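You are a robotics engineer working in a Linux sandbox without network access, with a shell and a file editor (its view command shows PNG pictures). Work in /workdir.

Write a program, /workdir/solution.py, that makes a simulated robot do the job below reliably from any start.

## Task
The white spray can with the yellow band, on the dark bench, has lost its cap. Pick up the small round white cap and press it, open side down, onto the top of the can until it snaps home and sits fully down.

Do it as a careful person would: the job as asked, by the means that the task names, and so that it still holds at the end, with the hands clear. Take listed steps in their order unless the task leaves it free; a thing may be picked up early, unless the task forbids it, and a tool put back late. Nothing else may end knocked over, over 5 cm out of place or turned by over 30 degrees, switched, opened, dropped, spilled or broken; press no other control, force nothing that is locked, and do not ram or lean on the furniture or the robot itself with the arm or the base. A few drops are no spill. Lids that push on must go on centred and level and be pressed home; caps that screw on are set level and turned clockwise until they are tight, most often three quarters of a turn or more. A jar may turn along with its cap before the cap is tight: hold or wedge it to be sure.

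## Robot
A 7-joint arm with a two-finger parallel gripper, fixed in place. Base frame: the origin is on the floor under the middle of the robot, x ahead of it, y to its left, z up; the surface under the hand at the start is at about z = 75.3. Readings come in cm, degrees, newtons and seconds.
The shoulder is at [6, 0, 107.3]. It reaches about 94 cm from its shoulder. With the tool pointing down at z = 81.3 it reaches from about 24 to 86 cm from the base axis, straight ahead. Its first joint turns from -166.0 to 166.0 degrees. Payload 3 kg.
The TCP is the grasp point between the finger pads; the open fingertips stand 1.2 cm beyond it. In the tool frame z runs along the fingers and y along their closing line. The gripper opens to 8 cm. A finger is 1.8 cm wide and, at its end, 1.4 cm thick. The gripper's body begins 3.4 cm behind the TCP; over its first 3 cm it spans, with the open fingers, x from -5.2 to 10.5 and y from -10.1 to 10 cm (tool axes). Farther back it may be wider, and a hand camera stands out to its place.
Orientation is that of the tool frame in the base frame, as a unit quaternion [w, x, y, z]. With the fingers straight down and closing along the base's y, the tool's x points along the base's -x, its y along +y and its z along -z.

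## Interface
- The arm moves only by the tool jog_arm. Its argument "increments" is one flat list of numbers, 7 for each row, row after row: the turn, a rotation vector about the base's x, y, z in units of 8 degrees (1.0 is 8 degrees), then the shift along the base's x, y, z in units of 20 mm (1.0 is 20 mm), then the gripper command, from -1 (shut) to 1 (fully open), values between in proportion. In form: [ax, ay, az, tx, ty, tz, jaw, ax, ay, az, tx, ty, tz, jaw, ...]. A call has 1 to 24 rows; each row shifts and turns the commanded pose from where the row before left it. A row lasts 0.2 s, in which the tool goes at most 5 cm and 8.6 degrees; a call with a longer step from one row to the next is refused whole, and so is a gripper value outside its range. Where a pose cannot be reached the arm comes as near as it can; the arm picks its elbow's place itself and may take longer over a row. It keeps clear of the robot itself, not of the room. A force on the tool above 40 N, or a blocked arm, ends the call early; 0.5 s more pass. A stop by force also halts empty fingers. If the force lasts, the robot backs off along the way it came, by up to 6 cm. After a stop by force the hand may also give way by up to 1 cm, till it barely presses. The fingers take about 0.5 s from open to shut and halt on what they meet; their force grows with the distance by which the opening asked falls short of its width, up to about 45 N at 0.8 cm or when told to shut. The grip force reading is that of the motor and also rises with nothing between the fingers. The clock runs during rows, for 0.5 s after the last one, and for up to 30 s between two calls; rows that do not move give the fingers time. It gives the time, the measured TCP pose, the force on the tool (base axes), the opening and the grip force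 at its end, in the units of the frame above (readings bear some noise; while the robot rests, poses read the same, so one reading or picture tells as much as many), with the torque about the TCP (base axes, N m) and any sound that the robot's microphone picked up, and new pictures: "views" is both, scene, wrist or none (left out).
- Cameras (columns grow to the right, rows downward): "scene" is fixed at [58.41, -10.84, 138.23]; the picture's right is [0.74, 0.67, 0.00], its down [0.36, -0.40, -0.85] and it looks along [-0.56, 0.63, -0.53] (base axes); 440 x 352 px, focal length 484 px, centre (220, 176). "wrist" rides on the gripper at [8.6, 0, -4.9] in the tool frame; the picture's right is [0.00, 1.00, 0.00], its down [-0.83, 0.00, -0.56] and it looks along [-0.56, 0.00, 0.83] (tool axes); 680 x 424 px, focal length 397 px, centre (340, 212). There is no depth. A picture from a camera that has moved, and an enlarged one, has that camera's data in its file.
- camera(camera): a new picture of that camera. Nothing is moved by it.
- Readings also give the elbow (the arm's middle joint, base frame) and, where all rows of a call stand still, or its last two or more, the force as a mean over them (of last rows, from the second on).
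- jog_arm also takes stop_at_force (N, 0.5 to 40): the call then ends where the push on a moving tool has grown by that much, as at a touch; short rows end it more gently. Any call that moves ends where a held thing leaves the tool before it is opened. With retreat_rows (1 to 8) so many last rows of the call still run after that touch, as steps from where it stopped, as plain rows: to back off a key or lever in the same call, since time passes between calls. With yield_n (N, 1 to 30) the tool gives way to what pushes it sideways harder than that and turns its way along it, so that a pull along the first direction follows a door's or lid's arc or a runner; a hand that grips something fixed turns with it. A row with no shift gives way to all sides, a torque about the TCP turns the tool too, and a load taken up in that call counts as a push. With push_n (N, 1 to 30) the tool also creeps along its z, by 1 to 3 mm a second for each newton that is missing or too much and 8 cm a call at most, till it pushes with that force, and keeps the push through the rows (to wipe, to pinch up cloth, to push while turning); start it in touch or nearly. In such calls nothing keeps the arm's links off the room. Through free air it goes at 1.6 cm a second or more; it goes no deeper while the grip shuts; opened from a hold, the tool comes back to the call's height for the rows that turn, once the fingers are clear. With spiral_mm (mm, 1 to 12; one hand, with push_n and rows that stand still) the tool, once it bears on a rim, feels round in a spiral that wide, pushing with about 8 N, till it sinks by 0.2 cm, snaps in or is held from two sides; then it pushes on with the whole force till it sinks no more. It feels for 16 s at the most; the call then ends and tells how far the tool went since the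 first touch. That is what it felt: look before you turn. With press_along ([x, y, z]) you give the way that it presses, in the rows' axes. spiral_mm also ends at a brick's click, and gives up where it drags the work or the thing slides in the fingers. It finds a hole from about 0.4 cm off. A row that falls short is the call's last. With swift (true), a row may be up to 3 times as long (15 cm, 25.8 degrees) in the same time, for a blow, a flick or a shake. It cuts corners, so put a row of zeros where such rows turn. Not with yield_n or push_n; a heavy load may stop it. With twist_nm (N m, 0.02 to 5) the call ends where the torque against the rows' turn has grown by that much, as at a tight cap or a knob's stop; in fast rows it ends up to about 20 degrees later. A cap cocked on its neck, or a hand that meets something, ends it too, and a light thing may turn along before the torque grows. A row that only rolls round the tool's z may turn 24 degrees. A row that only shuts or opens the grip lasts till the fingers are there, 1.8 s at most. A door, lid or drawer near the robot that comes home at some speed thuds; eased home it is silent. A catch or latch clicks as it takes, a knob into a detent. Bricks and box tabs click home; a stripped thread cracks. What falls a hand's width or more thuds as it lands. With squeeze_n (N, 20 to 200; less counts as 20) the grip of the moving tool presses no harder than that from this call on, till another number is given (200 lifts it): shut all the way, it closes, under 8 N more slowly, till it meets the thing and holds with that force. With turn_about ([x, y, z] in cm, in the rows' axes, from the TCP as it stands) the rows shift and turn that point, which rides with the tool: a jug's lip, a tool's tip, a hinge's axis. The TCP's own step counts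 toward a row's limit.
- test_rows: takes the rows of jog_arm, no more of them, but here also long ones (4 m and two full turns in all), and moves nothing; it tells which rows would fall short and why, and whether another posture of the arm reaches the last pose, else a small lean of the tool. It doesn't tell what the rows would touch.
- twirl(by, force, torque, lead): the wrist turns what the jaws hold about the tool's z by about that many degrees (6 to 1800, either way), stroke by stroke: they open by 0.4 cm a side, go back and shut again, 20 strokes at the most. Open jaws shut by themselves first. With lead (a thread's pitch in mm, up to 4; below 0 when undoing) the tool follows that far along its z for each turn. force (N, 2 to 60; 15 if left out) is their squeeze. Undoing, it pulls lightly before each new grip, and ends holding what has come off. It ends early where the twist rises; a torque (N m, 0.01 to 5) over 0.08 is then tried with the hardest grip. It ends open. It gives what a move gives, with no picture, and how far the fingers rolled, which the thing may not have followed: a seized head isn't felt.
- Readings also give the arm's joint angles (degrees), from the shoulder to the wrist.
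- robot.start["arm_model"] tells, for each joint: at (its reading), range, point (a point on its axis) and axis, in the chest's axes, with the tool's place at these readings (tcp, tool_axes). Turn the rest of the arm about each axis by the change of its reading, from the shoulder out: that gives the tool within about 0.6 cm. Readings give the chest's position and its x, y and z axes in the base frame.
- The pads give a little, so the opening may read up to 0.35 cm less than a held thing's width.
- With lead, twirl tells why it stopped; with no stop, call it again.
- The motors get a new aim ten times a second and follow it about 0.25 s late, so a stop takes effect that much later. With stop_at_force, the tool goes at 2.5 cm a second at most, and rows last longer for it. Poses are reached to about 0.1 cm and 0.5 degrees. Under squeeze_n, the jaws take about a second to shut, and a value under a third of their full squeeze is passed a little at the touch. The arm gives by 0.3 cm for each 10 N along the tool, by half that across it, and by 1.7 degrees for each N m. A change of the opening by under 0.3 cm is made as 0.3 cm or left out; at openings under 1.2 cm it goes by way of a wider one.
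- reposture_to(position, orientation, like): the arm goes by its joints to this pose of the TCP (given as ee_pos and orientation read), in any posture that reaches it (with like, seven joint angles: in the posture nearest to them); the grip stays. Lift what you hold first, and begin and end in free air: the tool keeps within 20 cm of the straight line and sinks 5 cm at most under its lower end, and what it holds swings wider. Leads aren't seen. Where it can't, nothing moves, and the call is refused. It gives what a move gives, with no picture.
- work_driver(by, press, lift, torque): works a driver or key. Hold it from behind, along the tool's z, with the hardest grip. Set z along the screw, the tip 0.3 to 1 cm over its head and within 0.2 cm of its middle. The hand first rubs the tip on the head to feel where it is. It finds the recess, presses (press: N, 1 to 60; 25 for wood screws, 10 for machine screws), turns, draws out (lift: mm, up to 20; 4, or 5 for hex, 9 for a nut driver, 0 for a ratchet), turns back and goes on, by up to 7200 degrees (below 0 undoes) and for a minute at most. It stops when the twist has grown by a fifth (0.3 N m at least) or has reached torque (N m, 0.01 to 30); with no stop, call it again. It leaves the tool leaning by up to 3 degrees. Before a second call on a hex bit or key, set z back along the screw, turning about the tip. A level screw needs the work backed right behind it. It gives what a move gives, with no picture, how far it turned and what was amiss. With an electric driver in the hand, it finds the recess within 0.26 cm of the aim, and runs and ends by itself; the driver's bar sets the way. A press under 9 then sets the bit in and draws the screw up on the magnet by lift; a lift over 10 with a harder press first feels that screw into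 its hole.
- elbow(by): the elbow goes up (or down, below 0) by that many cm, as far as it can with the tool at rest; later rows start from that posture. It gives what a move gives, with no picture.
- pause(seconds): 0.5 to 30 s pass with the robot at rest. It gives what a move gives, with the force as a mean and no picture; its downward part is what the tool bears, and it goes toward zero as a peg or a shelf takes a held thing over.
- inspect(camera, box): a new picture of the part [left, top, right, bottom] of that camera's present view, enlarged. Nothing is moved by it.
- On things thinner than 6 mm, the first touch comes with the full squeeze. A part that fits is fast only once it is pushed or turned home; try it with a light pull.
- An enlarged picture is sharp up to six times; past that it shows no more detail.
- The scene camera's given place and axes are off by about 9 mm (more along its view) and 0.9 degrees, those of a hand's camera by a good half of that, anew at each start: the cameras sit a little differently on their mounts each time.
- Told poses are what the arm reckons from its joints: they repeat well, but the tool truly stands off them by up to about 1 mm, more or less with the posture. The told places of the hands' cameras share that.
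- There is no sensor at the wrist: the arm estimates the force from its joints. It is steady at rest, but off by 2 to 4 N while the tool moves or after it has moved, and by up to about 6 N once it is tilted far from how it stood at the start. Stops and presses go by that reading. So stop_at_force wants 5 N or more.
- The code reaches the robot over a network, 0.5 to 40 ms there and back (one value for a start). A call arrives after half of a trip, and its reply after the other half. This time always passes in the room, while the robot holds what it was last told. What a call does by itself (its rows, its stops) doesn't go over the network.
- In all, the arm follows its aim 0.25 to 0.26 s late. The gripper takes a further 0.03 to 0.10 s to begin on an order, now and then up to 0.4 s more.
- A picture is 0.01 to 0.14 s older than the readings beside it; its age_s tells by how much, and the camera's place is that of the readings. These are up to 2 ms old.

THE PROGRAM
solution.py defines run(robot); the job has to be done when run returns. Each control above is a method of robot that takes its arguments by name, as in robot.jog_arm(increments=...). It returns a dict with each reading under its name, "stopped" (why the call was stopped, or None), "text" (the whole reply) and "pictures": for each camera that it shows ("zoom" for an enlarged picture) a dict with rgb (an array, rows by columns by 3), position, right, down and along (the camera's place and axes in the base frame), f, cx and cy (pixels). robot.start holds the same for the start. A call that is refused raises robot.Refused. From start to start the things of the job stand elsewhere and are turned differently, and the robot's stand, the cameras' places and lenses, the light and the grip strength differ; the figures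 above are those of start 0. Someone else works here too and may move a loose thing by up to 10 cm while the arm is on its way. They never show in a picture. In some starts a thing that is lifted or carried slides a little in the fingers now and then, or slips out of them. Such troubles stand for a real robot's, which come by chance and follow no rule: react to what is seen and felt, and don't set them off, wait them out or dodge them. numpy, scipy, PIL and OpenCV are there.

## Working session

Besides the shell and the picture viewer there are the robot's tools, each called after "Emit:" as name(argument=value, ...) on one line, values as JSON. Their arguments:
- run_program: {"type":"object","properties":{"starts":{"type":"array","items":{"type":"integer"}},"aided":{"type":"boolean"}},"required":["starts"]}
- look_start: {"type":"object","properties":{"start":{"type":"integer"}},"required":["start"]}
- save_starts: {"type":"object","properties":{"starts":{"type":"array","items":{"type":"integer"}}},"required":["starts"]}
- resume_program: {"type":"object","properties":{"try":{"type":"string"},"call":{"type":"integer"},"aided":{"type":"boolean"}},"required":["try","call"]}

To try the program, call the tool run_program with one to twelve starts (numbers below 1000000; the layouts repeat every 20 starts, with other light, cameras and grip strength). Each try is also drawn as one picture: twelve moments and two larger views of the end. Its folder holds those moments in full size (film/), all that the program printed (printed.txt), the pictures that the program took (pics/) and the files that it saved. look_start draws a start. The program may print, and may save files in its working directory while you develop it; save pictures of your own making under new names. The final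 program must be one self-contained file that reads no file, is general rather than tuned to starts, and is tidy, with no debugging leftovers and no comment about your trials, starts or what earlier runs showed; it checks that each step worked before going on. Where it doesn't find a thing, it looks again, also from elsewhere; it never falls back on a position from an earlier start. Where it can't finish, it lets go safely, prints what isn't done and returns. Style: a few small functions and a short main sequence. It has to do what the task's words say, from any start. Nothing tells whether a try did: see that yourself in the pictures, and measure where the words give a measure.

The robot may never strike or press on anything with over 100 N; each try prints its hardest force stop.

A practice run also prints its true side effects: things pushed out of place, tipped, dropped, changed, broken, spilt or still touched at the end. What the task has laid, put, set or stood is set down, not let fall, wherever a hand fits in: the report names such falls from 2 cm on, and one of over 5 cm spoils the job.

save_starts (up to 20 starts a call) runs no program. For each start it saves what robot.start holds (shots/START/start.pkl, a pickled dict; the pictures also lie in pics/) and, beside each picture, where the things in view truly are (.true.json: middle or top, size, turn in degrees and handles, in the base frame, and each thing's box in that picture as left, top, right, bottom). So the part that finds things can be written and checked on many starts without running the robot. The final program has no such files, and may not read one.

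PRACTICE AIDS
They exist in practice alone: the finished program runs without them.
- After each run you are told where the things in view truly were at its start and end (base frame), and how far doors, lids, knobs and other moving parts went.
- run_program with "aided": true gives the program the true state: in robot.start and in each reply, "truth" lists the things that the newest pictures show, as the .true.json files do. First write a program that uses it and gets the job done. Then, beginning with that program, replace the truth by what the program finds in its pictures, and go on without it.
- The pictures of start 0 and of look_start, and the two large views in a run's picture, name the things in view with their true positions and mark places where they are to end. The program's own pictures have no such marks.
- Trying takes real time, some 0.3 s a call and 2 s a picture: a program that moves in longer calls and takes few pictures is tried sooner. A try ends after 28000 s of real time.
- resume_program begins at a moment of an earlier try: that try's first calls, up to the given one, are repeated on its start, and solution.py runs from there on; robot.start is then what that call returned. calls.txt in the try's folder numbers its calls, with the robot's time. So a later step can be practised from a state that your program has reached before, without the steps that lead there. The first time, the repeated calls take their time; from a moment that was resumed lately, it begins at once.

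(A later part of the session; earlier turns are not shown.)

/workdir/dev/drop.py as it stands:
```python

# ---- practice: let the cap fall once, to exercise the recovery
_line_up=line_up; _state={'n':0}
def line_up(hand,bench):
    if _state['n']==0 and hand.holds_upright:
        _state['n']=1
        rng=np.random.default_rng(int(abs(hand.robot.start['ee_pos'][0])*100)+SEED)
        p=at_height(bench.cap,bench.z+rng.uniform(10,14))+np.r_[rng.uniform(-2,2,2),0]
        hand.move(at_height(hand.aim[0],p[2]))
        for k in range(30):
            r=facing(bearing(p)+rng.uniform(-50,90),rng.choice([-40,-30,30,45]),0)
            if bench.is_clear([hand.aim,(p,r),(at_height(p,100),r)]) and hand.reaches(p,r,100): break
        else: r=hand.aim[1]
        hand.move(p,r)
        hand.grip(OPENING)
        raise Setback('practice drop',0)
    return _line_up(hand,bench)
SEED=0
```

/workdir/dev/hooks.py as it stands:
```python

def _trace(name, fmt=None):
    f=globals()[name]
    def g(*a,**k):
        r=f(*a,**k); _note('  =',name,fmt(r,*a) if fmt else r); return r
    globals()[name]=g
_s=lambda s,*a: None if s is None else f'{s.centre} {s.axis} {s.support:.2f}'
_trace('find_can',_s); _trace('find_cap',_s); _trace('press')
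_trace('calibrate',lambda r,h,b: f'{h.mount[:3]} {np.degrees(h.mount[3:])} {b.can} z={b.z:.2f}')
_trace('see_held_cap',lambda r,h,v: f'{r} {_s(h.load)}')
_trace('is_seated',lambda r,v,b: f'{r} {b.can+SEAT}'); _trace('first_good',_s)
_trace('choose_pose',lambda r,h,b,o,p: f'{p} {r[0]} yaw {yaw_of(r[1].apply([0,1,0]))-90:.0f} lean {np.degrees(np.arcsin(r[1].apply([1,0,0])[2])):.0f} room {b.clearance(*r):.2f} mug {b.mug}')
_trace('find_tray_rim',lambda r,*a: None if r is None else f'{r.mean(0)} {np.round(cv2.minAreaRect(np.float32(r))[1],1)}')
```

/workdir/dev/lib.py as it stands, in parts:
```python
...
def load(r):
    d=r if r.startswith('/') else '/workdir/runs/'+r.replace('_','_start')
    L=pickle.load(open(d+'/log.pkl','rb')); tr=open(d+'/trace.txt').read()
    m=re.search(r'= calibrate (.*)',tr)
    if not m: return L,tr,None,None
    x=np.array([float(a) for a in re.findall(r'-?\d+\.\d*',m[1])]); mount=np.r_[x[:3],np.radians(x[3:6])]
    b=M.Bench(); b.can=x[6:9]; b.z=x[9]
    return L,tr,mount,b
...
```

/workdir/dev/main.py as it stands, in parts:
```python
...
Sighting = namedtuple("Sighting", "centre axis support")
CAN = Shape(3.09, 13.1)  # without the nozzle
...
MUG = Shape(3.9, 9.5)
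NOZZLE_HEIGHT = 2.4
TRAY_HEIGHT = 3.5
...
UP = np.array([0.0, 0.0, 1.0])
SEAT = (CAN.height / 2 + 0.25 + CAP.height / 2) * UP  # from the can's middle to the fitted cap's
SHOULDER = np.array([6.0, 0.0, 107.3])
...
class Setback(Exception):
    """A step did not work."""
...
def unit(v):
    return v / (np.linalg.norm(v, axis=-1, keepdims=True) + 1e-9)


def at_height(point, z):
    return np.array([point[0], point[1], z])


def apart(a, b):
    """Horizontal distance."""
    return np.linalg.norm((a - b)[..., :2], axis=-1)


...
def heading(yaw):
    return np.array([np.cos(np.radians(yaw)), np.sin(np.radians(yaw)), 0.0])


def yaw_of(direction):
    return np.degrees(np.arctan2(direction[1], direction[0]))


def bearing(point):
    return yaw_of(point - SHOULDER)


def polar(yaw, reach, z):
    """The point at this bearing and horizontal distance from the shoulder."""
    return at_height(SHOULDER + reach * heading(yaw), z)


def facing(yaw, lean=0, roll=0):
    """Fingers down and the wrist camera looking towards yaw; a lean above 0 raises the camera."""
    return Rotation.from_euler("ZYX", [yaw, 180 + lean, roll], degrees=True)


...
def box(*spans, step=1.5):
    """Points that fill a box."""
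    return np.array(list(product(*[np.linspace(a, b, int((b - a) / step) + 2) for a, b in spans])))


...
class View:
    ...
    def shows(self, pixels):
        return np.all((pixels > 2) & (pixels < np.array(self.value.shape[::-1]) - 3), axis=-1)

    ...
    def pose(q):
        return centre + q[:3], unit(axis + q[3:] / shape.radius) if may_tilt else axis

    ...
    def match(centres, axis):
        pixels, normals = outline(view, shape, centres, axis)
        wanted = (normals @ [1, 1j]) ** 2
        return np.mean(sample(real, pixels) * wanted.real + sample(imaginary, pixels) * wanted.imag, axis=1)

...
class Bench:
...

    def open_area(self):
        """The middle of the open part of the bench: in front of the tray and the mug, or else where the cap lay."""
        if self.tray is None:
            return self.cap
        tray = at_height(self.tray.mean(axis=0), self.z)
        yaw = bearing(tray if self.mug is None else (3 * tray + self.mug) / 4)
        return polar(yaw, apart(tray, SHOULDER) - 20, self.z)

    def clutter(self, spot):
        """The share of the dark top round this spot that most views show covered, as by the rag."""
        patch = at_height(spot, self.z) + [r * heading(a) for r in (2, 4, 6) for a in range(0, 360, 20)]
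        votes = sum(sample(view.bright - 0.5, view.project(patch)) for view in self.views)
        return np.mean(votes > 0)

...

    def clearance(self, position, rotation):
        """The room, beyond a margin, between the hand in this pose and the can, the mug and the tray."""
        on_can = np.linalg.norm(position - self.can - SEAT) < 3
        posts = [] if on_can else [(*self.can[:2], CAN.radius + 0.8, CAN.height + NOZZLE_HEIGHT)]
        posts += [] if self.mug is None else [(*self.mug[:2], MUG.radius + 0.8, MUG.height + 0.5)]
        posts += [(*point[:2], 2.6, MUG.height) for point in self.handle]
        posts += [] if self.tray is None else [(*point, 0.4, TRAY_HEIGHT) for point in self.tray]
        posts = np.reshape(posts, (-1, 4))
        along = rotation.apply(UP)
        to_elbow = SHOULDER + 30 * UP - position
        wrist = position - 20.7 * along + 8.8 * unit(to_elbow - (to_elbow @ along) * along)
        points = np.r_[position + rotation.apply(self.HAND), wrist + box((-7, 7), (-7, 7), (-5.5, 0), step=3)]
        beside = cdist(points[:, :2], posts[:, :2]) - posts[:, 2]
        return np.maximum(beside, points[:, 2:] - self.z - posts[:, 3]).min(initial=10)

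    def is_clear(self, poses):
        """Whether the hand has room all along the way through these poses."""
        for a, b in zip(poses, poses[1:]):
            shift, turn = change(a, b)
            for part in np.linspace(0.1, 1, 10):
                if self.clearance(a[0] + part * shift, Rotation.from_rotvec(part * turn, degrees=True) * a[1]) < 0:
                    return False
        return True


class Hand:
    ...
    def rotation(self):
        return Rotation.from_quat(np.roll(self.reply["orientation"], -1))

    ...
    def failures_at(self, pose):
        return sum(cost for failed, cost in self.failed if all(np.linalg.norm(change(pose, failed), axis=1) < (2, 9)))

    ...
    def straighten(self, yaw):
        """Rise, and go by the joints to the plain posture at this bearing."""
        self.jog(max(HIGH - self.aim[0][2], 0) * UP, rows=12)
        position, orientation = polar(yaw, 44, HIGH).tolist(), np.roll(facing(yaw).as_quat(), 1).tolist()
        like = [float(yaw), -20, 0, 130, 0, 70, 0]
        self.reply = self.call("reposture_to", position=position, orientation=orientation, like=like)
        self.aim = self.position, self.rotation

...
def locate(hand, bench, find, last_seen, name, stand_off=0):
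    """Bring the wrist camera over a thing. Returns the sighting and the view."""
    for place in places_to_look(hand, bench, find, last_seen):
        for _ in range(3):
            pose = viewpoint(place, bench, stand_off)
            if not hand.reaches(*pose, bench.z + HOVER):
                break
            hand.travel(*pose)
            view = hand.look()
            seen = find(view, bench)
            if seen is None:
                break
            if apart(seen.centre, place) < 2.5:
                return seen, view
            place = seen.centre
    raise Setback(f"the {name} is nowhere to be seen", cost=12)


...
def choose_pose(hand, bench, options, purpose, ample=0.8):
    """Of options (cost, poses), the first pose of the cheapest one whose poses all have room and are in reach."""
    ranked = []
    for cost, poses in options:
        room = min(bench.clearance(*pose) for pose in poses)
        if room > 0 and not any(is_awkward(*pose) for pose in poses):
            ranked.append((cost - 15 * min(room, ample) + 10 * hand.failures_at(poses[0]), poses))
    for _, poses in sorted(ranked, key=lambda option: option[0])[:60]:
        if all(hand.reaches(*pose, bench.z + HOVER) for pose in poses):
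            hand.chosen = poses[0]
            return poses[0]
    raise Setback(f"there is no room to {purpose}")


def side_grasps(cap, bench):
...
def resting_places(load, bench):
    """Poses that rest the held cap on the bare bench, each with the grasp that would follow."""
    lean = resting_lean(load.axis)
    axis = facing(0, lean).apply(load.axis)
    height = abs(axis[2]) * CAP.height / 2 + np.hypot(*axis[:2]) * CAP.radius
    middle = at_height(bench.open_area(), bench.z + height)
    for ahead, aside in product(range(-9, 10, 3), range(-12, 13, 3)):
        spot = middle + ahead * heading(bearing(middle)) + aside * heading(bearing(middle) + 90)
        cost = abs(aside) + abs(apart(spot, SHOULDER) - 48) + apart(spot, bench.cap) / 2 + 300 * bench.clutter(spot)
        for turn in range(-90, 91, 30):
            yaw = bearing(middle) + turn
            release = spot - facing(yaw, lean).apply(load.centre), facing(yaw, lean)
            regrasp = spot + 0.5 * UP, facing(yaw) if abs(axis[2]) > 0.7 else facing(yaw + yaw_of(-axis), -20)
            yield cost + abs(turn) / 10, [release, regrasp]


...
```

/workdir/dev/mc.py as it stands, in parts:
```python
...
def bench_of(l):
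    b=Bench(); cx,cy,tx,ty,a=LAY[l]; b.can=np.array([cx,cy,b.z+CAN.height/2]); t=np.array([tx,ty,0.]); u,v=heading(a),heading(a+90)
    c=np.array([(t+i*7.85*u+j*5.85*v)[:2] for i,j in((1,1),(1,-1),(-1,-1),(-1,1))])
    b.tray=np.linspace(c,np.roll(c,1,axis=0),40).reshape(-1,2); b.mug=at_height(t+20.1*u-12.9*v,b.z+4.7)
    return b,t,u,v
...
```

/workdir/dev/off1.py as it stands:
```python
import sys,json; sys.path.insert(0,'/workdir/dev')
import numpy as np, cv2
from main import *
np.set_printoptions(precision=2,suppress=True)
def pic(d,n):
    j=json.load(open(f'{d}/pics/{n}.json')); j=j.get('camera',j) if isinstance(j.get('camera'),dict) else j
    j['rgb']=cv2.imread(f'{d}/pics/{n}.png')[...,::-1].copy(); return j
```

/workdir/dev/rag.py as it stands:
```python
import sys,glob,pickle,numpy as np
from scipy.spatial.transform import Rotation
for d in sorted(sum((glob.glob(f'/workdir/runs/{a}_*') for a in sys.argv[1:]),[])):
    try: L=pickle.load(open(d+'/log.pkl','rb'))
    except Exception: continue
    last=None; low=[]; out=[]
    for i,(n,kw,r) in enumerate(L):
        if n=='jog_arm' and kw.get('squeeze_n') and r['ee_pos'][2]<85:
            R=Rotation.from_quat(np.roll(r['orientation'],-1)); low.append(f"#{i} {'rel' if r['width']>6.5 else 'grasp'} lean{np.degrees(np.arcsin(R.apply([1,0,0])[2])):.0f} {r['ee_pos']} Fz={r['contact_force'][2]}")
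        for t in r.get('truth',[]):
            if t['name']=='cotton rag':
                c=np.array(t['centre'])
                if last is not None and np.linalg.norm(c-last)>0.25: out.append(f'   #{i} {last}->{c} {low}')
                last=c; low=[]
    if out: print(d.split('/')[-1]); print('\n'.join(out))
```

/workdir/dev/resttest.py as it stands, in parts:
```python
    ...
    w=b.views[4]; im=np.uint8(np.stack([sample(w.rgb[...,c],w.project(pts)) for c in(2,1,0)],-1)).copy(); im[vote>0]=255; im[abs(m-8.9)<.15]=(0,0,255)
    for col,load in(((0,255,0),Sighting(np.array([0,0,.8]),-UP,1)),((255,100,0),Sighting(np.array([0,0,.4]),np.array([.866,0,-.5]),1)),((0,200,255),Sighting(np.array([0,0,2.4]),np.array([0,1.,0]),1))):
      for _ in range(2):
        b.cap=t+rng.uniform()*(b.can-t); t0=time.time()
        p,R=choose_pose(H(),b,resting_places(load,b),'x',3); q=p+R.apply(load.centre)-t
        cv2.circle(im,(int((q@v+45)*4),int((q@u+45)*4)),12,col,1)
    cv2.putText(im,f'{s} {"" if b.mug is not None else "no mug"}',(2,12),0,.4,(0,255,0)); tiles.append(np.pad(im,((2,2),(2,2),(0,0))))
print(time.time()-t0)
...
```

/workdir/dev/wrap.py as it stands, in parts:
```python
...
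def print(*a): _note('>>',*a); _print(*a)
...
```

View /workdir/runs/033_start2004/film.png

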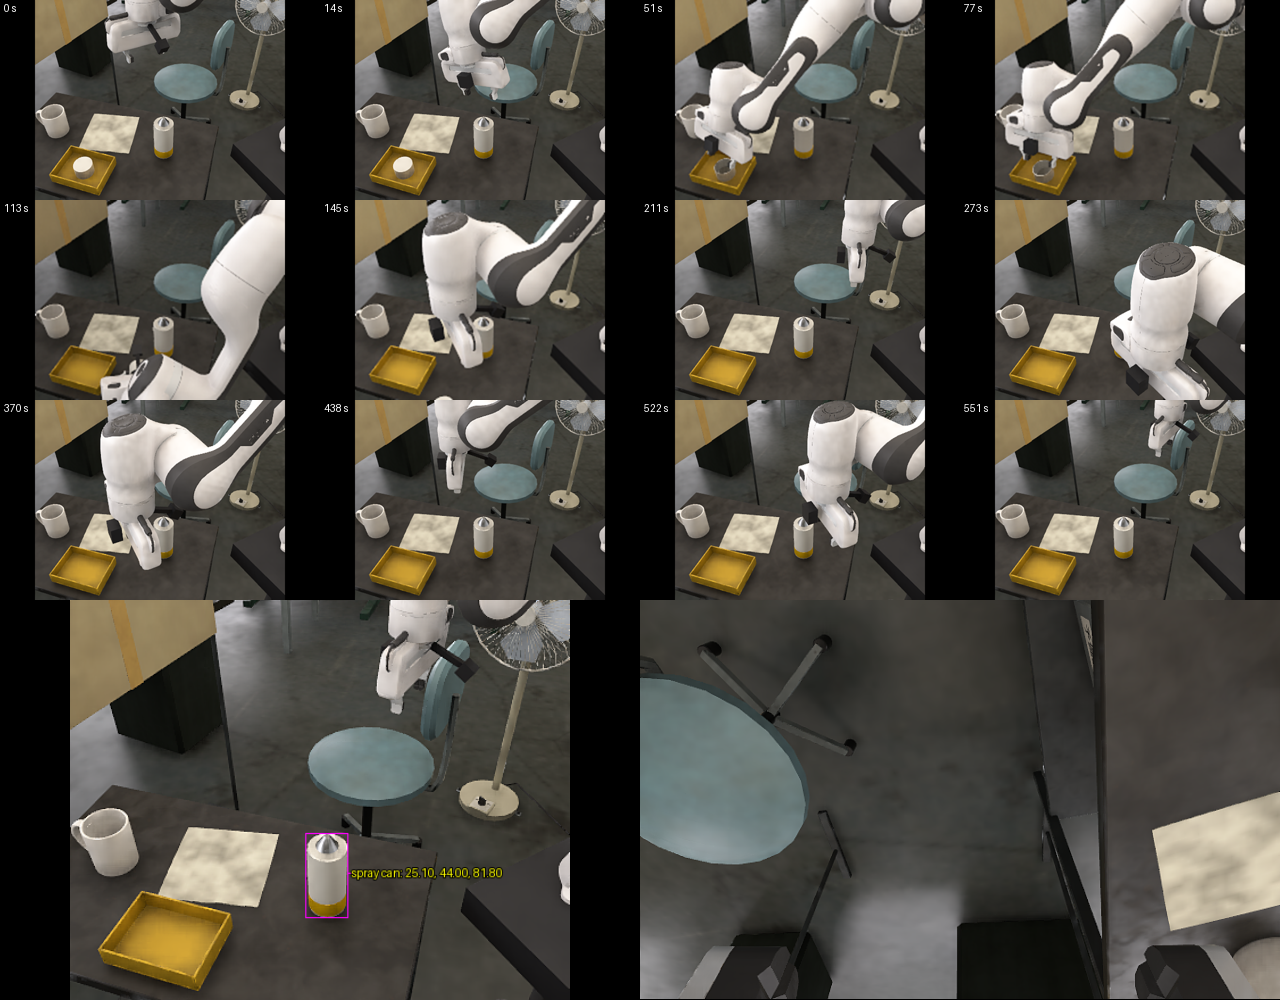

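```bash
cd /workdir; python3 - <<'E'
import pickle
L=pickle.load(open('runs/033_start2004/log.pkl','rb'))
print(L[59][2]['text'][:1200]); 
for i in (64,69,74): print([l for l in L[i][2]['text'].split('\n') if 'lean' in l or 'hardest' in l])
import glob
seen=set()
for d in glob.glob('runs/033_start200[04]'):
  for n,k,r in pickle.load(open(d+'/log.pkl','rb')):
    for t in r.get('truth',[]):
        if 'punch' in t['name'] and tuple(t['centre']) not in seen: seen.add(tuple(t['centre'])); print(d[-4:],t['centre'],t['foot_top_z'])
E
grep -l 'leant' runs/*/trace.txt
```

```text
time: 90.8
ee_pos: [17.35, 59.76, 80.67]
orientation: [0.1, 0.848, -0.173, 0.49]
contact_force: [-2.5, -1.1, -6.8]
ft_torque: [-0.29, -0.69, 0.53]
width: 5.92
gripper_force: 26.1
joint angles: [102.6, 50.9, -11.2, 89.9, -43.8, 78.2, -39.0]
elbow: [1.1, 29.31, 120.9]
joints allow a turn about the tool's z of: [170.0, -170.0]
the wrist leant on something, up to 18 N
chest position: [-0.01, 0.01, 107.29]
chest axes: [[1.0, 0.0, 0.0], [0.0, 1.0, 0.0], [0.0, 0.0, 1.0]]
stops so far: 1
stopped in row 4: the arm was blocked; the commanded pose is now the measured one
['the wrist leant on something, up to 45 N', 'hardest press of base, trunk or arm so far: 45 N']
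['the wrist leant on something, up to 45 N', 'hardest press of base, trunk or arm so far: 45 N']
['the wrist leant on something, up to 43 N', 'hardest press of base, trunk or arm so far: 45 N']
2000 [-19.1, 59.8, 86.1] [84.4, 87.8]
2000 [-13.9, 66.7, 86.1] [84.4, 87.8]
2000 [-7.9, 73.2, 86.1] [84.4, 87.8]
2000 [4.4, 86.3, 86.1] [84.4, 87.8]
2000 [-1.9, 80.2, 86.1] [84.4, 87.8]
2000 [10.5, 93.3, 86.1] [84.4, 87.8]
2004 [10.1, 90.0, 86.0] [84.3, 87.8]
2004 [-9.9, 72.2, 86.0] [84.3, 87.8]
2004 [-3.3, 78.1, 86.0] [84.3, 87.8]
2004 [3.3, 84.5, 86.0] [84.3, 87.8]
2004 [-15.7, 65.7, 86.0] [84.3, 87.8]
runs/033_start2002/trace.txt
runs/033_start2004/trace.txt
```

View /workdir/runs/029_start2010/pics/000_scene.png

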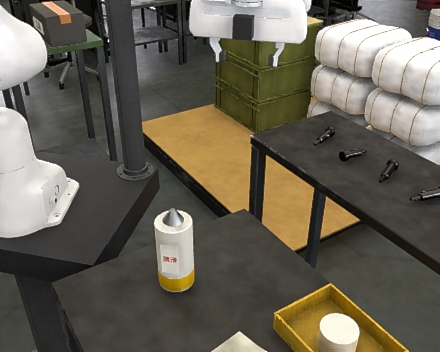

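```bash
cd /workdir; tr -s ' ' < runs/033_start2002/trace.txt | grep -v ' test ' | grep -B5 -A2 leant | cut -c1-220; cat > dev/leans.py <<'E'
import sys; sys.argv=['x','main']
from mc import *
import glob,re
for f in sorted(glob.glob('/workdir/runs/0[23]*/trace.txt')):
    s=int(f.split('start')[1].split('/')[0]); b,t,u,v=bench_of(s%20)
    T=open(f).read().split('= choose_pose')[1:]
    for x in T:
        m=re.match(r' (\w+) .*?\[(.*?)\] yaw (\S+) lean (\S+)',x)
        p=np.array(m[2].split(),float); yaw,lean=float(m[3]),float(m[4])
        w=p-20.7*facing(yaw,lean).apply(UP)
        if lean>35 and ((w-t)@v>0 or 'leant' in x or (w-t)@u<-33) or lean<-15 and (w-t)@v>9: print(f.split('/')[3],m[1],lean,'wrist u,v',round((w-t)@u),round((w-t)@v),'reach',round(apart(w,SHOULDER)),'LEANT' if 'leant' in x else '')
print([( round((np.array([*q,0])-bench_of(4)[1])@bench_of(4)[k])) for q in((10.1,90),(-15.7,65.7)) for k in(2,3)])
E
cd dev; python3 leans.py
```

```text
 = choose_pose grasp the cap [18.03 48.71 77.98] yaw -194 lean 60 room 1.43 mug [51.2 66.66 79.76]
#38 jog [] t=53.2 p=[17.99, 48.78, 95.58] F=[-2.4, -2.6, 0.5] w=7.0 
#39 jog [10] t=58.7 p=[18.01, 48.79, 82.88] F=[-2.8, -2.3, 0.2] w=7.0 
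#40 wrist [(can, 19.6, 33.3, 83.0, 0), (cap, 17.9, 48.8, 77.1, 0), (ray, 28.3, 62.5, 77.0, 0)]
 = first_good [18.21 48.81 77.26] [-0.17 -0.04 0.99] 1.00
#41 jog [8] t=63.6 p=[18.17, 48.82, 78.08] F=[-1.9, -2.2, 0.1] w=7.0 {the wrist leant on something, up to 32 N: , hardest press of base, trunk or arm so far: 32 N}
#42 jog [30] t=65.1 p=[18.69, 48.43, 79.03] F=[-2.8, -1.1, -2.1] w=5.91 {stopped: stopped in row 1: the arm was blocked (hand on something outside); the, the wrist leant on something, up to 43 N: , hardest press of base,
 = choose_pose set the cap down [25.86 35.27 79.23] yaw 16 lean 60 room 0.40 mug [51.2 66.66 79.76]
#44 jog [] t=66.1 p=[18.73, 48.44, 84.7] F=[-2.2, -0.9, -0.6] w=5.91 {hardest press of base, trunk or arm so far: 42 N, stops so far: 1}
032_start2014 set 60.0 wrist u,v -27 2 reach 52 
032_start2014 set 60.0 wrist u,v -40 -13 reach 32 
032_start2014 grasp 60.0 wrist u,v -40 -13 reach 33 
032_start2014 set 60.0 wrist u,v -29 7 reach 54 
032_start2018 set 60.0 wrist u,v -33 0 reach 46 
033_start2000 set 60.0 wrist u,v -10 0 reach 61 
033_start2002 grasp 60.0 wrist u,v -26 13 reach 53 LEANT
033_start2004 set 60.0 wrist u,v -23 18 reach 67 
033_start2004 set 60.0 wrist u,v -23 18 reach 67 LEANT
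033_start2004 set 60.0 wrist u,v -26 17 reach 64 LEANT
033_start2004 set 60.0 wrist u,v -23 18 reach 67 LEANT
033_start2004 set 60.0 wrist u,v -26 17 reach 64 LEANT
033_start2004 set 60.0 wrist u,v -23 18 reach 67 
033_start2017 grasp 60.0 wrist u,v -18 12 reach 64 
033_start2017 set 60.0 wrist u,v -43 -8 reach 32 
033_start2018 set 60.0 wrist u,v -30 7 reach 54 
033_start2018 set 60.0 wrist u,v -13 1 reach 61 
[-1, 29, -36, 28]
```

```bash
cd /workdir; python3 - <<'E'
s=open('dev/main.py').read()
def rep(a,b):
    global s
    assert s.count(a)==1,(a,s.count(a)); s=s.replace(a,b)
a=s.index('    def clearance('); b=s.index('    def is_clear(')
s=s[:a]+'''    def obstacles(self, with_can):
        """The can, the mug and the tray as upright posts with a margin: rows of x, y, radius and height."""
        posts = [(*self.can[:2], CAN.radius + 0.8, CAN.height + NOZZLE_HEIGHT)] if with_can else []
        posts += [] if self.mug is None else [(*self.mug[:2], MUG.radius + 0.8, MUG.height + 0.5)]
        posts += [(*point[:2], 2.6, MUG.height) for point in self.handle]
        posts += [] if self.tray is None else [(*point, 0.4, TRAY_HEIGHT) for point in self.tray]
        return np.reshape(posts, (-1, 4))

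    def clearance(self, position, rotation):
        """The room that the hand has in this pose. A low wrist has none beyond the bench, where furniture may stand."""
        along = rotation.apply(UP)
        heel = position - 20.7 * along
        if heel[2] < self.z + 19 and apart(heel, self.open_area()) > 20:
            return -1
        to_elbow = SHOULDER + 30 * UP - position
        wrist = heel + 8.8 * unit(to_elbow - (to_elbow @ along) * along)
        points = np.r_[position + rotation.apply(self.HAND), wrist + box((-7, 7), (-7, 7), (-5.5, 0), step=3)]
        posts = self.obstacles(with_can=np.linalg.norm(position - self.can - SEAT) > 3)
        beside = cdist(points[:, :2], posts[:, :2]) - posts[:, 2]
        return np.maximum(beside, points[:, 2:] - self.z - posts[:, 3]).min(initial=10)

'''+s[b:]
rep("axis=1) < (2, 9)","axis=1) < (8, 9)")
rep("range(-90, 91, 30)","range(-100, 181, 20)")
open('dev/main.py','w').write(s)
t=open('dev/resttest.py').read()
t=t.replace("((0,255,0),Sighting(np.array([0,0,.8]),-UP,1))","((0,255,0),Sighting(np.array([.27,0,.75]),np.array([.34,0,.94]),1))")
t=t.replace("      for _ in range(2):","      for _ in range(1):").replace("12,col,1)\n","12,col,1); w=p-20.7*R.apply(UP)-t; cv2.line(im,(int((q@v+45)*4),int((q@u+45)*4)),(int((w@v+45)*4),int((w@u+45)*4)),col,1); print(s,round(b.clearance(p,R),1),round(b.clutter(q+t),2),end=' | ')\n")
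open('dev/resttest.py','w').write(t)
E
awk 'length>120' dev/main.py; cd dev; python3 resttest.py
```

```text
2000 2.8 0.0 | 2000 2.6 0.0 | 2000 5.0 0.0 | 2001 3.3 0.0 | 2001 3.7 0.0 | 2001 4.6 0.0 | 2002 1.8 0.0 | 2002 1.5 0.0 | 2002 3.0 0.0 | 2003 3.5 0.02 | 2003 3.4 0.02 | 2003 5.4 0.02 | 2004 0.9 0.8 | 2004 0.8 0.06 | 2004 2.7 0.0 | 2005 3.1 0.0 | 2005 2.6 0.0 | 2005 4.9 0.0 | 2006 2.8 0.0 | 2006 3.8 0.0 | 2006 6.8 0.0 | 2007 2.5 0.0 | 2007 3.8 0.0 | 2007 6.7 0.0 | 2008 4.8 0.0 | 2008 3.7 0.0 | 2008 8.7 0.0 | 2009 3.5 0.0 | 2009 3.9 0.0 | 2009 3.9 0.0 | 2010 0.7 0.0 | 2010 1.9 0.04 | 2010 3.0 0.0 | 2011 3.3 0.0 | 2011 3.4 0.0 | 2011 5.0 0.0 | 2012 3.9 0.0 | 2012 5.2 0.0 | 2012 5.1 0.0 | 2013 3.1 0.0 | 2013 3.6 0.0 | 2013 3.0 0.0 | 2014 2.8 0.0 | 2014 3.6 0.0 | 2014 3.7 0.0 | 2015 2.9 0.0 | 2015 3.1 0.02 | 2015 8.4 0.0 | 2016 3.7 0.0 | 2016 2.2 0.0 | 2016 4.6 0.0 | 2017 0.7 0.94 | 2017 0.0 0.0 | 2017 3.0 0.0 | 2018 2.8 0.0 | 2018 3.0 0.0 | 2018 4.7 0.0 | 2019 4.9 0.0 | 2019 4.9 0.0 | 2019 8.4 0.0 | 3.533403158187866
```

View /workdir/pics/restmap.png

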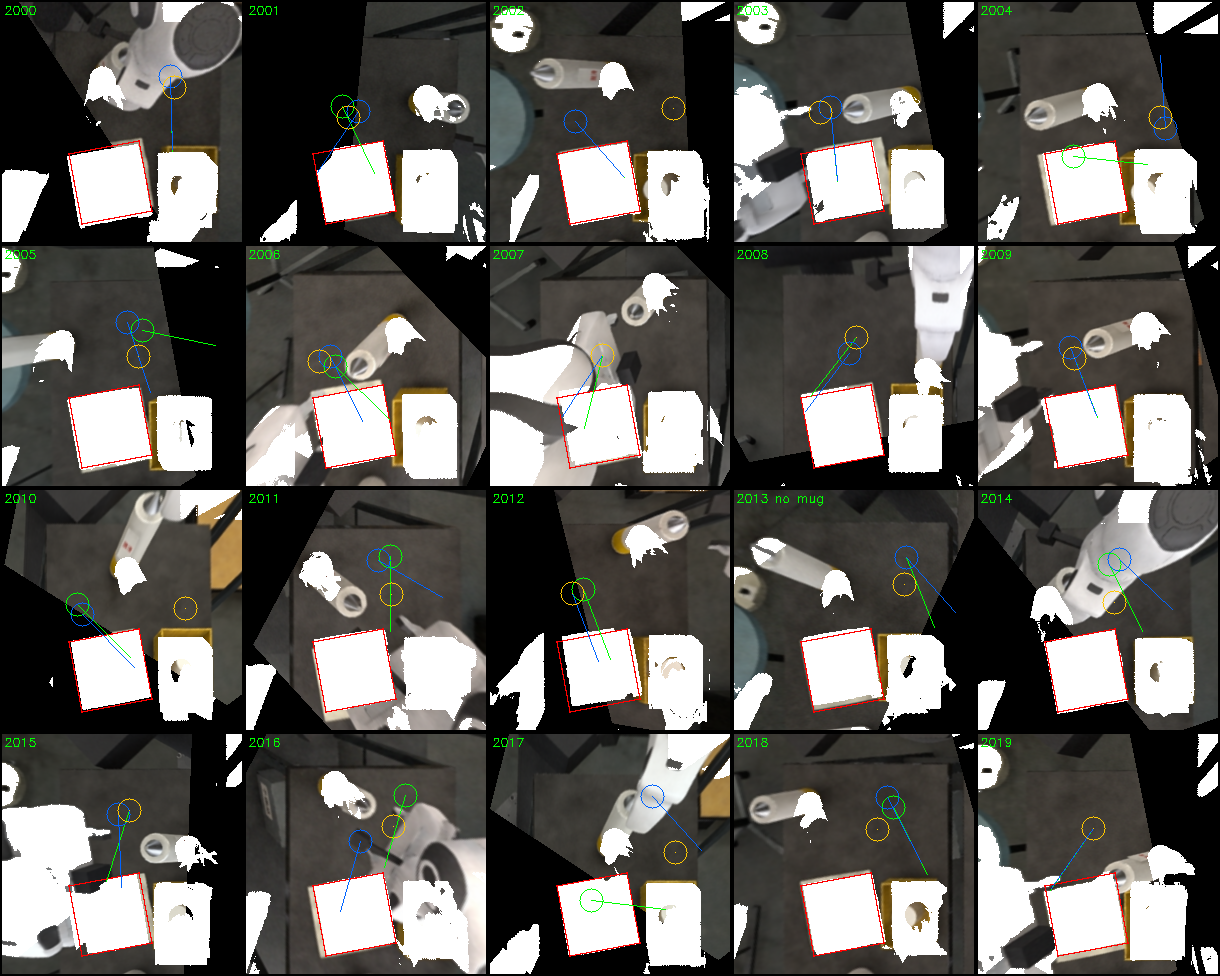

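```bash
cd /workdir; python3 - <<'E'
s=open('dev/main.py').read()
def rep(a,b):
    global s
    assert s.count(a)==1,(a,s.count(a)); s=s.replace(a,b)
a=s.index('    def open_area('); b=s.index('    def clutter(')
s=s[:a]+'''    def open_area(self):
        """The middle of the bench's open part, in front of tray and mug, and its direction, which the tray shows."""
        if self.tray is None:
            return self.cap, bearing(self.cap)
        tray = at_height(self.tray.mean(axis=0), self.z)
        ahead = bearing(tray if self.mug is None else (4 * tray + self.mug) / 5)
        skew = (yaw_of(self.tray[1] - self.tray[0]) - ahead + 45) % 90 - 45
        return polar(ahead, apart(tray, SHOULDER) - 24, self.z), ahead + skew

'''+s[b:]
rep('''        if heel[2] < self.z + 19 and apart(heel, self.open_area()) > 20:
''','''        middle, direction = self.open_area()
        if heel[2] < self.z + 19 and abs((heel - middle) @ heading(direction + 90)) > 20:
''')
rep("none beyond the bench","none beside the bench")
rep('''    middle = at_height(bench.open_area(), bench.z + height)
    for ahead, aside in product(range(-9, 10, 3), range(-12, 13, 3)):
        spot = middle + ahead * heading(bearing(middle)) + aside * heading(bearing(middle) + 90)
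''','''    middle, direction = bench.open_area()
    for ahead, aside in product(np.linspace(-8, 8, 5), np.linspace(-14, 14, 9)):
        spot = at_height(middle, bench.z + height) + ahead * heading(direction) + aside * heading(direction + 90)
''')
open('dev/main.py','w').write(s)
E
awk 'length>120' dev/main.py; cd dev; python3 resttest.py
```

```text
2000 3.9 0.0 | 2000 3.0 0.0 | 2000 4.2 0.0 | 2001 5.2 0.0 | 2001 3.7 0.0 | 2001 6.7 0.0 | 2002 2.0 0.0 | 2002 2.0 0.0 | 2002 3.2 0.0 | 2003 3.4 0.0 | 2003 3.4 0.0 | 2003 2.8 0.0 | 2004 1.9 0.0 | 2004 8.4 0.0 | 2004 3.9 0.0 | 2005 5.0 0.0 | 2005 3.4 0.0 | 2005 4.1 0.0 | 2006 3.6 0.0 | 2006 8.8 0.0 | 2006 4.3 0.0 | 2007 3.6 0.0 | 2007 2.7 0.0 | 2007 4.4 0.0 | 2008 3.8 0.0 | 2008 3.4 0.0 | 2008 6.5 0.0 | 2009 5.0 0.0 | 2009 4.5 0.0 | 2009 6.5 0.0 | 2010 3.4 0.0 | 2010 10.0 0.04 | 2010 2.4 0.0 | 2011 2.7 0.0 | 2011 3.2 0.0 | 2011 3.7 0.0 | 2012 5.0 0.0 | 2012 3.2 0.0 | 2012 5.0 0.0 | 2013 2.8 0.0 | 2013 3.8 0.0 | 2013 3.3 0.0 | 2014 3.4 0.0 | 2014 3.5 0.0 | 2014 3.0 0.0 | 2015 3.8 0.0 | 2015 3.1 0.0 | 2015 5.8 0.0 | 2016 3.4 0.0 | 2016 2.6 0.0 | 2016 4.9 0.0 | 2017 1.2 0.0 | 2017 10.0 0.0 | 2017 3.3 0.0 | 2018 3.5 0.0 | 2018 2.6 0.0 | 2018 4.6 0.0 | 2019 3.6 0.0 | 2019 3.6 0.0 | 2019 5.8 0.0 | 2.5570788383483887
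```

View /workdir/pics/restmap.png

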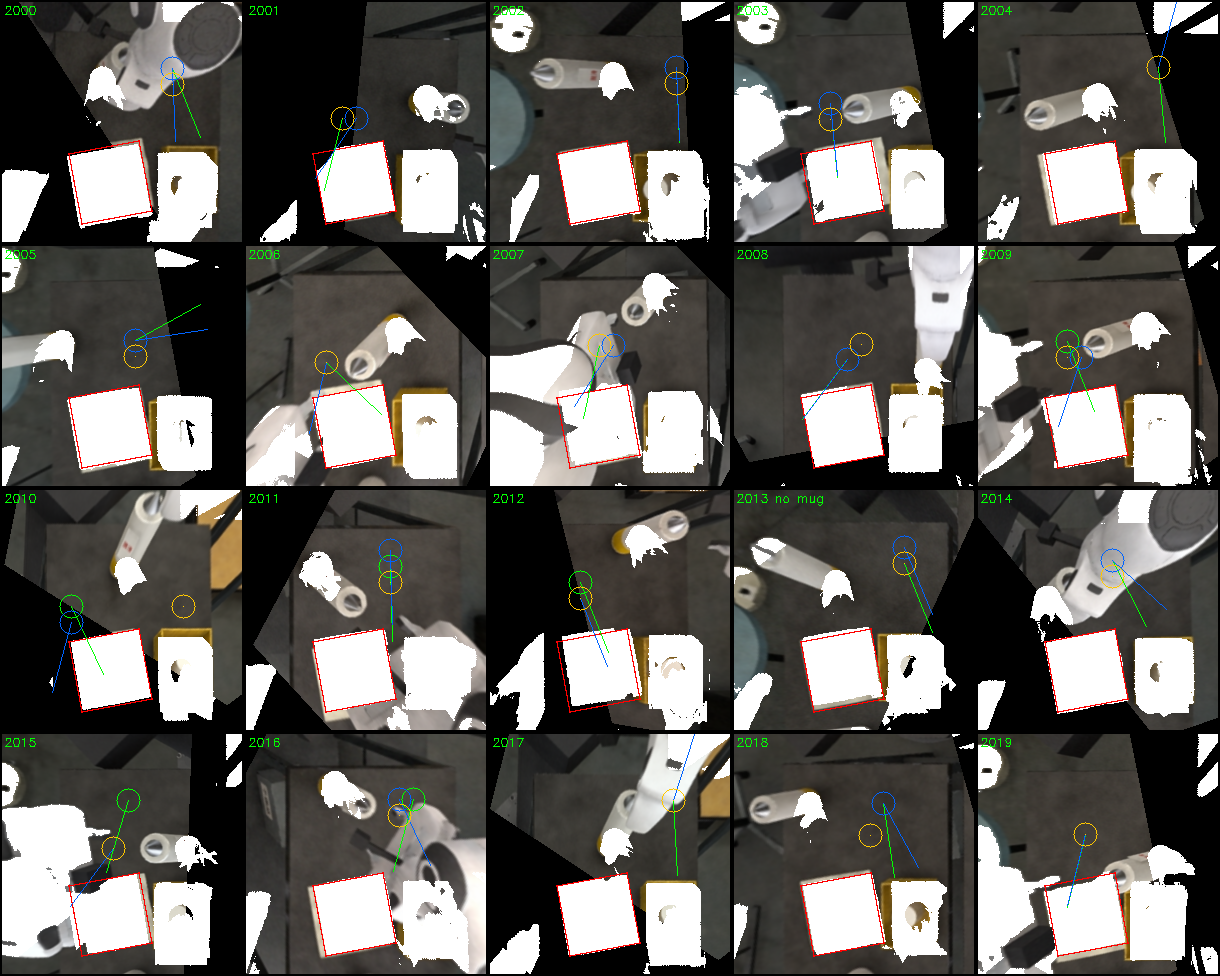

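```bash
cd /workdir; python3 - <<'E'
s=open('dev/main.py').read()
def rep(a,b):
    global s
    assert s.count(a)==1,(a,s.count(a)); s=s.replace(a,b)
rep('''        middle, direction = self.open_area()
        if heel[2] < self.z + 19 and abs((heel - middle) @ heading(direction + 90)) > 20:
''','''        if heel[2] < self.z + 19 and not self.is_under(heel):
''')
rep('''    def clutter(''','''    def is_under(self, point):
        """Whether the bench's open part lies under this point."""
        middle, direction = self.open_area()
        return all(abs((point - middle) @ heading(direction + turn)) < 20 for turn in (0, 90))

    def clutter(''')
open('dev/main.py','w').write(s)
E
awk 'length>120' dev/main.py; (cd dev; python3 resttest.py); cat dev/main.py dev/wrap.py dev/hooks.py dev/drop.py > solution.py; python3 -c "import solution"
```

```text
2000 3.9 0.0 | 2000 3.0 0.0 | 2000 4.2 0.0 | 2001 3.3 0.0 | 2001 3.7 0.0 | 2001 6.7 0.0 | 2002 2.0 0.0 | 2002 2.0 0.0 | 2002 3.2 0.0 | 2003 3.4 0.0 | 2003 3.4 0.0 | 2003 2.8 0.0 | 2004 1.9 0.0 | 2004 1.9 0.0 | 2004 3.9 0.0 | 2005 5.0 0.0 | 2005 3.4 0.0 | 2005 4.1 0.0 | 2006 3.6 0.0 | 2006 3.6 0.0 | 2006 4.3 0.0 | 2007 3.6 0.0 | 2007 2.7 0.0 | 2007 4.4 0.0 | 2008 3.8 0.0 | 2008 3.4 0.0 | 2008 6.5 0.0 | 2009 5.0 0.0 | 2009 5.3 0.0 | 2009 6.5 0.0 | 2010 2.3 0.0 | 2010 2.3 0.0 | 2010 2.4 0.0 | 2011 2.7 0.0 | 2011 3.2 0.0 | 2011 3.7 0.0 | 2012 5.0 0.0 | 2012 6.7 0.0 | 2012 5.0 0.0 | 2013 2.8 0.0 | 2013 3.8 0.0 | 2013 3.3 0.0 | 2014 3.4 0.0 | 2014 3.5 0.0 | 2014 3.0 0.0 | 2015 3.8 0.0 | 2015 3.1 0.0 | 2015 5.8 0.0 | 2016 3.4 0.0 | 2016 2.6 0.0 | 2016 4.9 0.0 | 2017 1.2 0.0 | 2017 1.1 0.0 | 2017 3.3 0.0 | 2018 3.5 0.0 | 2018 2.6 0.0 | 2018 4.6 0.0 | 2019 3.6 0.0 | 2019 3.6 0.0 | 2019 5.8 0.0 | 2.362189769744873
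```

Emit:
run_program(starts=[2002,2004,2010,2013,2017,123984], aided=true)

```text
start 2002: the program ran to its end; ended at 245 s after 87 calls; force stops 0; side effects: none; picture: runs/034_start2002/film.png
truly, at the start (base frame, cm): spray can middle [19.6, 33.3, 83.0], turned -139.0 degrees; spray can cap middle [28.3, 62.5, 77.5], turned 45.0 degrees; counting tray middle [28.3, 62.5, 77.0], turned 45.0 degrees; cotton rag middle [41.1, 49.8, 75.4], its own corners [[43.4, 37.4, 75.4], [53.5, 52.1, 75.4], [38.7, 62.0, 75.4], [28.9, 47.6, 75.4]], 100% lying open
truly, at the end (base frame, cm): spray can middle [19.6, 33.3, 83.0], turned -139.0 degrees; spray can cap middle [27.4, 61.7, 77.5], turned 0.0 degrees; counting tray middle [28.3, 62.5, 77.0], turned 45.0 degrees; cotton rag middle [41.1, 49.8, 75.4], its own corners [[43.4, 37.4, 75.4], [53.5, 52.1, 75.4], [38.7, 62.0, 75.4], [28.9, 47.6, 75.4]], 100% lying open; mug middle [51.6, 67.6, 80.0], turned 45.0 degrees
Setback: practice drop.
Setback: the cap is nowhere to be seen.
Setback: the cap is nowhere to be seen.
Setback: the cap is nowhere to be seen.
Not done: a pose was out of reach.

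start 2004: the program ran to its end; ended at 122 s after 81 calls; force stops 0; side effects: none; picture: runs/034_start2004/film.png
truly, at the start (base frame, cm): spray can middle [25.1, 44.0, 81.8], turned 110.0 degrees; cotton rag middle [42.4, 56.3, 74.2], its own corners [[44.2, 43.8, 74.2], [54.8, 58.1, 74.2], [40.5, 68.5, 74.2], [30.1, 54.5, 74.2]], 100% lying open; spray can cap middle [30.0, 69.4, 76.4], turned 43.0 degrees; counting tray middle [30.0, 69.4, 75.8], turned 43.0 degrees; mug middle [53.5, 73.6, 78.8], turned 43.0 degrees
truly, at the end (base frame, cm): spray can middle [25.1, 44.0, 81.8], turned 110.0 degrees; spray can cap middle [25.1, 44.0, 89.2], turned 23.0 degrees; cotton rag middle [42.4, 56.3, 74.2], its own corners [[44.2, 43.8, 74.2], [54.8, 58.1, 74.2], [40.5, 68.5, 74.2], [30.1, 54.5, 74.2]], 100% lying open; counting tray middle [30.0, 69.4, 75.8], turned 43.0 degrees
Setback: practice drop.
Setback: the cap slipped out of the fingers.
Done: the cap has snapped home and sits fully down on the can.

start 2010: the program ran to its end; ended at 177 s after 177 calls; force stops 0; side effects: spray can/cap is still touched; picture: runs/034_start2010/film.png
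truly, at the start (base frame, cm): spray can middle [16.6, 38.0, 82.2], turned 93.0 degrees; piercing punch middle [-21.2, 60.0, 86.4], turned 41.0 degrees; piercing punch middle [-15.7, 66.8, 86.4], turned -158.0 degrees; piercing punch middle [-9.4, 73.0, 86.4], turned 45.0 degrees; piercing punch middle [-3.1, 79.7, 86.4], turned 5.0 degrees
truly, at the end (base frame, cm): spray can middle [16.6, 38.0, 82.2], turned 93.0 degrees; spray can cap middle [33.4, 34.6, 83.4], turned 20.0 degrees; cotton rag middle [37.3, 53.4, 74.6], its own corners [[39.8, 41.0, 74.6], [49.7, 55.8, 74.6], [34.8, 65.6, 74.6], [25.1, 51.0, 74.6]], 100% lying open; counting tray middle [24.0, 66.1, 76.3], turned 46.0 degrees
Setback: practice drop.
Setback: a pose was out of reach.
Setback: there is no room to set the cap down.
Setback: there is no room to set the cap down.
Setback: there is no room to set the cap down.
Setback: there is no room to set the cap down.
Setback: there is no room to set the cap down.
Setback: there is no room to set the cap down.
Setback: there is no room to set the cap down.
Not done: there is no room to set the cap down.

start 2013: the program ran to its end; ended at 202 s after 111 calls; force stops 0; side effects: none; picture: runs/034_start2013/film.png
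truly, at the start (base frame, cm): spray can middle [32.2, 35.9, 82.0], turned 16.0 degrees; cotton rag middle [47.0, 52.1, 74.4], its own corners [[49.0, 39.7, 74.4], [59.5, 54.0, 74.4], [45.0, 64.4, 74.4], [34.8, 50.3, 74.4]], 100% lying open
truly, at the end (base frame, cm): spray can middle [32.3, 35.9, 82.0], turned 16.0 degrees; spray can cap middle [32.3, 35.9, 89.4], turned -176.0 degrees; cotton rag middle [47.0, 52.1, 74.4], its own corners [[49.0, 39.7, 74.4], [59.5, 54.0, 74.4], [45.0, 64.4, 74.4], [34.8, 50.3, 74.4]], 100% lying open; counting tray middle [34.6, 65.1, 76.0], turned 44.0 degrees
Setback: practice drop.
Done: the cap has snapped home and sits fully down on the can.

start 2017: the program ran to its end; ended at 144 s after 81 calls; force stops 0; side effects: none; picture: runs/034_start2017/film.png
truly, at the start (base frame, cm): spray can middle [25.6, 45.0, 83.0], turned -68.0 degrees; piercing punch middle [-11.0, 69.5, 87.2], turned -159.0 degrees; piercing punch middle [-16.7, 62.8, 87.2], turned 40.0 degrees; piercing punch middle [-4.7, 75.6, 87.2], turned 45.0 degrees
truly, at the end (base frame, cm): spray can middle [25.7, 45.0, 83.0], turned -68.0 degrees; spray can cap middle [25.7, 45.0, 90.4], turned 41.0 degrees; cotton rag middle [41.7, 55.3, 75.4], its own corners [[44.0, 42.9, 75.4], [54.1, 57.5, 75.4], [39.4, 67.5, 75.4], [29.5, 53.1, 75.4]], 100% lying open; counting tray middle [28.9, 68.0, 77.0], turned 45.0 degrees; mug middle [52.3, 73.0, 80.0], turned 45.0 degrees
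Setback: the cap slipped out of the fingers.
Setback: the cap slipped out of the fingers.
Done: the cap has snapped home and sits fully down on the can.

start 123984: the program ran to its end; ended at 90 s after 61 calls; force stops 0; side effects: none; picture: runs/034_start123984/film.png
truly, at the start (base frame, cm): spray can middle [25.1, 44.0, 83.1], turned 110.0 degrees; cotton rag middle [42.4, 56.3, 75.4], its own corners [[44.2, 43.8, 75.4], [54.8, 58.1, 75.4], [40.5, 68.5, 75.4], [30.1, 54.5, 75.4]], 100% lying open
truly, at the end (base frame, cm): spray can middle [25.1, 44.1, 83.1], turned 110.0 degrees; spray can cap middle [25.1, 44.1, 90.5], turned 27.0 degrees; cotton rag middle [42.4, 56.3, 75.4], its own corners [[44.2, 43.8, 75.4], [54.8, 58.1, 75.4], [40.5, 68.5, 75.4], [30.1, 54.5, 75.4]], 100% lying open; counting tray middle [30.0, 69.4, 77.1], turned 43.0 degrees
Setback: practice drop.
Done: the cap has snapped home and sits fully down on the can.
```

```bash
cd /workdir; python3 - <<'E'
import pickle
def show(d,a,b):
    L=pickle.load(open(f'runs/{d}/log.pkl','rb')); print('==',d)
    for i in range(a,b):
        n,k,r=L[i]
        if n=='test_rows': print(i,'test',r['text'][:330].replace('\n',' | '))
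        elif n!='camera': print(i,n,r['ee_pos'],r['joint angles'],[l for l in r['text'].split('\n') if 'reach' in l])
show('034_start2002',24,33)
L=pickle.load(open('runs/034_start2010/log.pkl','rb'))
k=next(i for i,(n,_,r) in enumerate(L) if n=='jog_arm' and 'out of reach' in r['text'])
show('034_start2010',k-8,k+4)
E
grep choose_pose runs/034_start2010/trace.txt | cut -c1-100
```

```text
== 034_start2002
24 jog_arm [28.43, 62.38, 78.16] [81.9, 44.5, -12.6, 99.1, 14.3, 37.9, -23.8] []
25 jog_arm [28.41, 62.36, 88.74] [84.3, 33.2, -15.7, 100.8, 11.5, 47.5, -22.1] []
26 test every row is in reach
27 jog_arm [26.4, 60.93, 88.73] [84.5, 65.3, -17.4, 44.4, -2.5, 112.8, -26.2] []
28 jog_arm [26.34, 61.0, 88.73] [84.5, 65.7, -17.4, 43.8, -2.4, 113.1, -26.1] []
29 test would fall short: row 1 (row 1: the arm is stretched; short by 1.7 cm and 0.0 degrees; another posture of the arm reaches the last pose)
31 test would fall short: row 1 (row 1: the arm is stretched; short by 1.7 cm and 0.0 degrees; another posture of the arm reaches the last pose)
== 034_start2010
81 jog_arm [33.41, 34.56, 94.96] [101.5, -18.7, -52.2, 159.7, 32.1, 10.6, -73.8] []
82 jog_arm [33.41, 34.57, 83.13] [158.9, -33.6, -110.1, 156.3, 39.3, -12.8, -91.8] []
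84 jog_arm [33.4, 34.55, 78.09] [163.6, -50.2, -115.1, 150.7, 49.7, -23.9, -110.6] []
85 jog_arm [33.39, 34.54, 78.08] [163.6, -50.2, -115.1, 150.7, 49.6, -23.9, -110.5] []
86 test every row is in reach
87 test every row is in reach
88 jog_arm [33.37, 34.55, 83.91] [158.1, -33.1, -106.0, 153.8, 57.1, -11.6, -106.4] []
89 jog_arm [33.38, 35.0, 83.96] [163.7, -87.2, -92.6, 122.8, -81.0, 115.3, 17.1] ['out of reach, approached as far as the arm can: row 9 (row 9: joint 1 at its end (1 is at the shoulder); short by 0.1 cm and 7.0 degrees)']
90 test would fall short: row 2, 3 (row 2: joint 1 at its end (1 is at the shoulder); short by 3.4 cm and 30.0 degrees; another posture of the arm reaches the last pose)
91 test would fall short: row 2, 3 (row 2: joint 1 at its end (1 is at the shoulder); short by 2.8 cm and 26.0 degrees; another posture of the arm reaches the last pose)
92 test would fall short: row 2, 3 (row 2: joint 1 at its end (1 is at the shoulder); short by 5.0 cm and 31.0 degrees; another posture of the arm reaches the last pose)
  = choose_pose grasp the cap [24.21 65.91 77.55] yaw 82 lean -0 room 0.82 mug [46.81 70.36 78.96]
  = choose_pose grasp the cap [22.88 62.16 79.23] yaw 75 lean -0 room 0.10 mug [46.9  70.15 78.85]
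  = choose_pose set the cap down [36.06 37.87 78.83] yaw 71 lean -1 room 3.93 mug [46.9  70.15 78.85
  = choose_pose grasp the cap [36.43 37.85 77.32] yaw 44 lean -30 room 2.03 mug [46.67 70.22 79.51]
  = choose_pose set the cap down [33.1  35.81 77.45] yaw -269 lean 60 room 2.35 mug [46.67 70.22 79.
  = choose_pose grasp the cap [33.38 34.64 78.08] yaw -269 lean -30 room 2.62 mug [46.67 70.22 79.51
  = choose_pose set the cap down [33.15 35.45 76.47] yaw -269 lean 60 room 2.36 mug [46.67 70.22 79.
```

```bash
cd /workdir; python3 - <<'E'
s=open('dev/main.py').read()
def rep(a,b):
    global s
    assert s.count(a)==1,(a,s.count(a)); s=s.replace(a,b)
rep('''    for _, poses in sorted(ranked''','''    if not ranked:
        raise Setback(f"there is no room to {purpose}", cost=8)
    for _, poses in sorted(ranked''')
rep('''            return poses[0]
    raise Setback(f"there is no room to {purpose}")
''','''            return poses[0]
    hand.straighten(bearing(bench.can))
    raise Setback(f"the arm could not reach to {purpose}")
''')
rep('''    raise Setback(f"the {name} is nowhere''','''    hand.straighten(bearing(hand.position))
    raise Setback(f"the {name} is nowhere''')
open('dev/main.py','w').write(s)
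E
awk 'length>120' dev/main.py; cat dev/main.py dev/wrap.py dev/hooks.py dev/drop.py > solution.py; python3 -c "import solution"; grep -l leant runs/034*/trace.txt; python3 dev/rag.py 033 034
```

```text
(no output)
```

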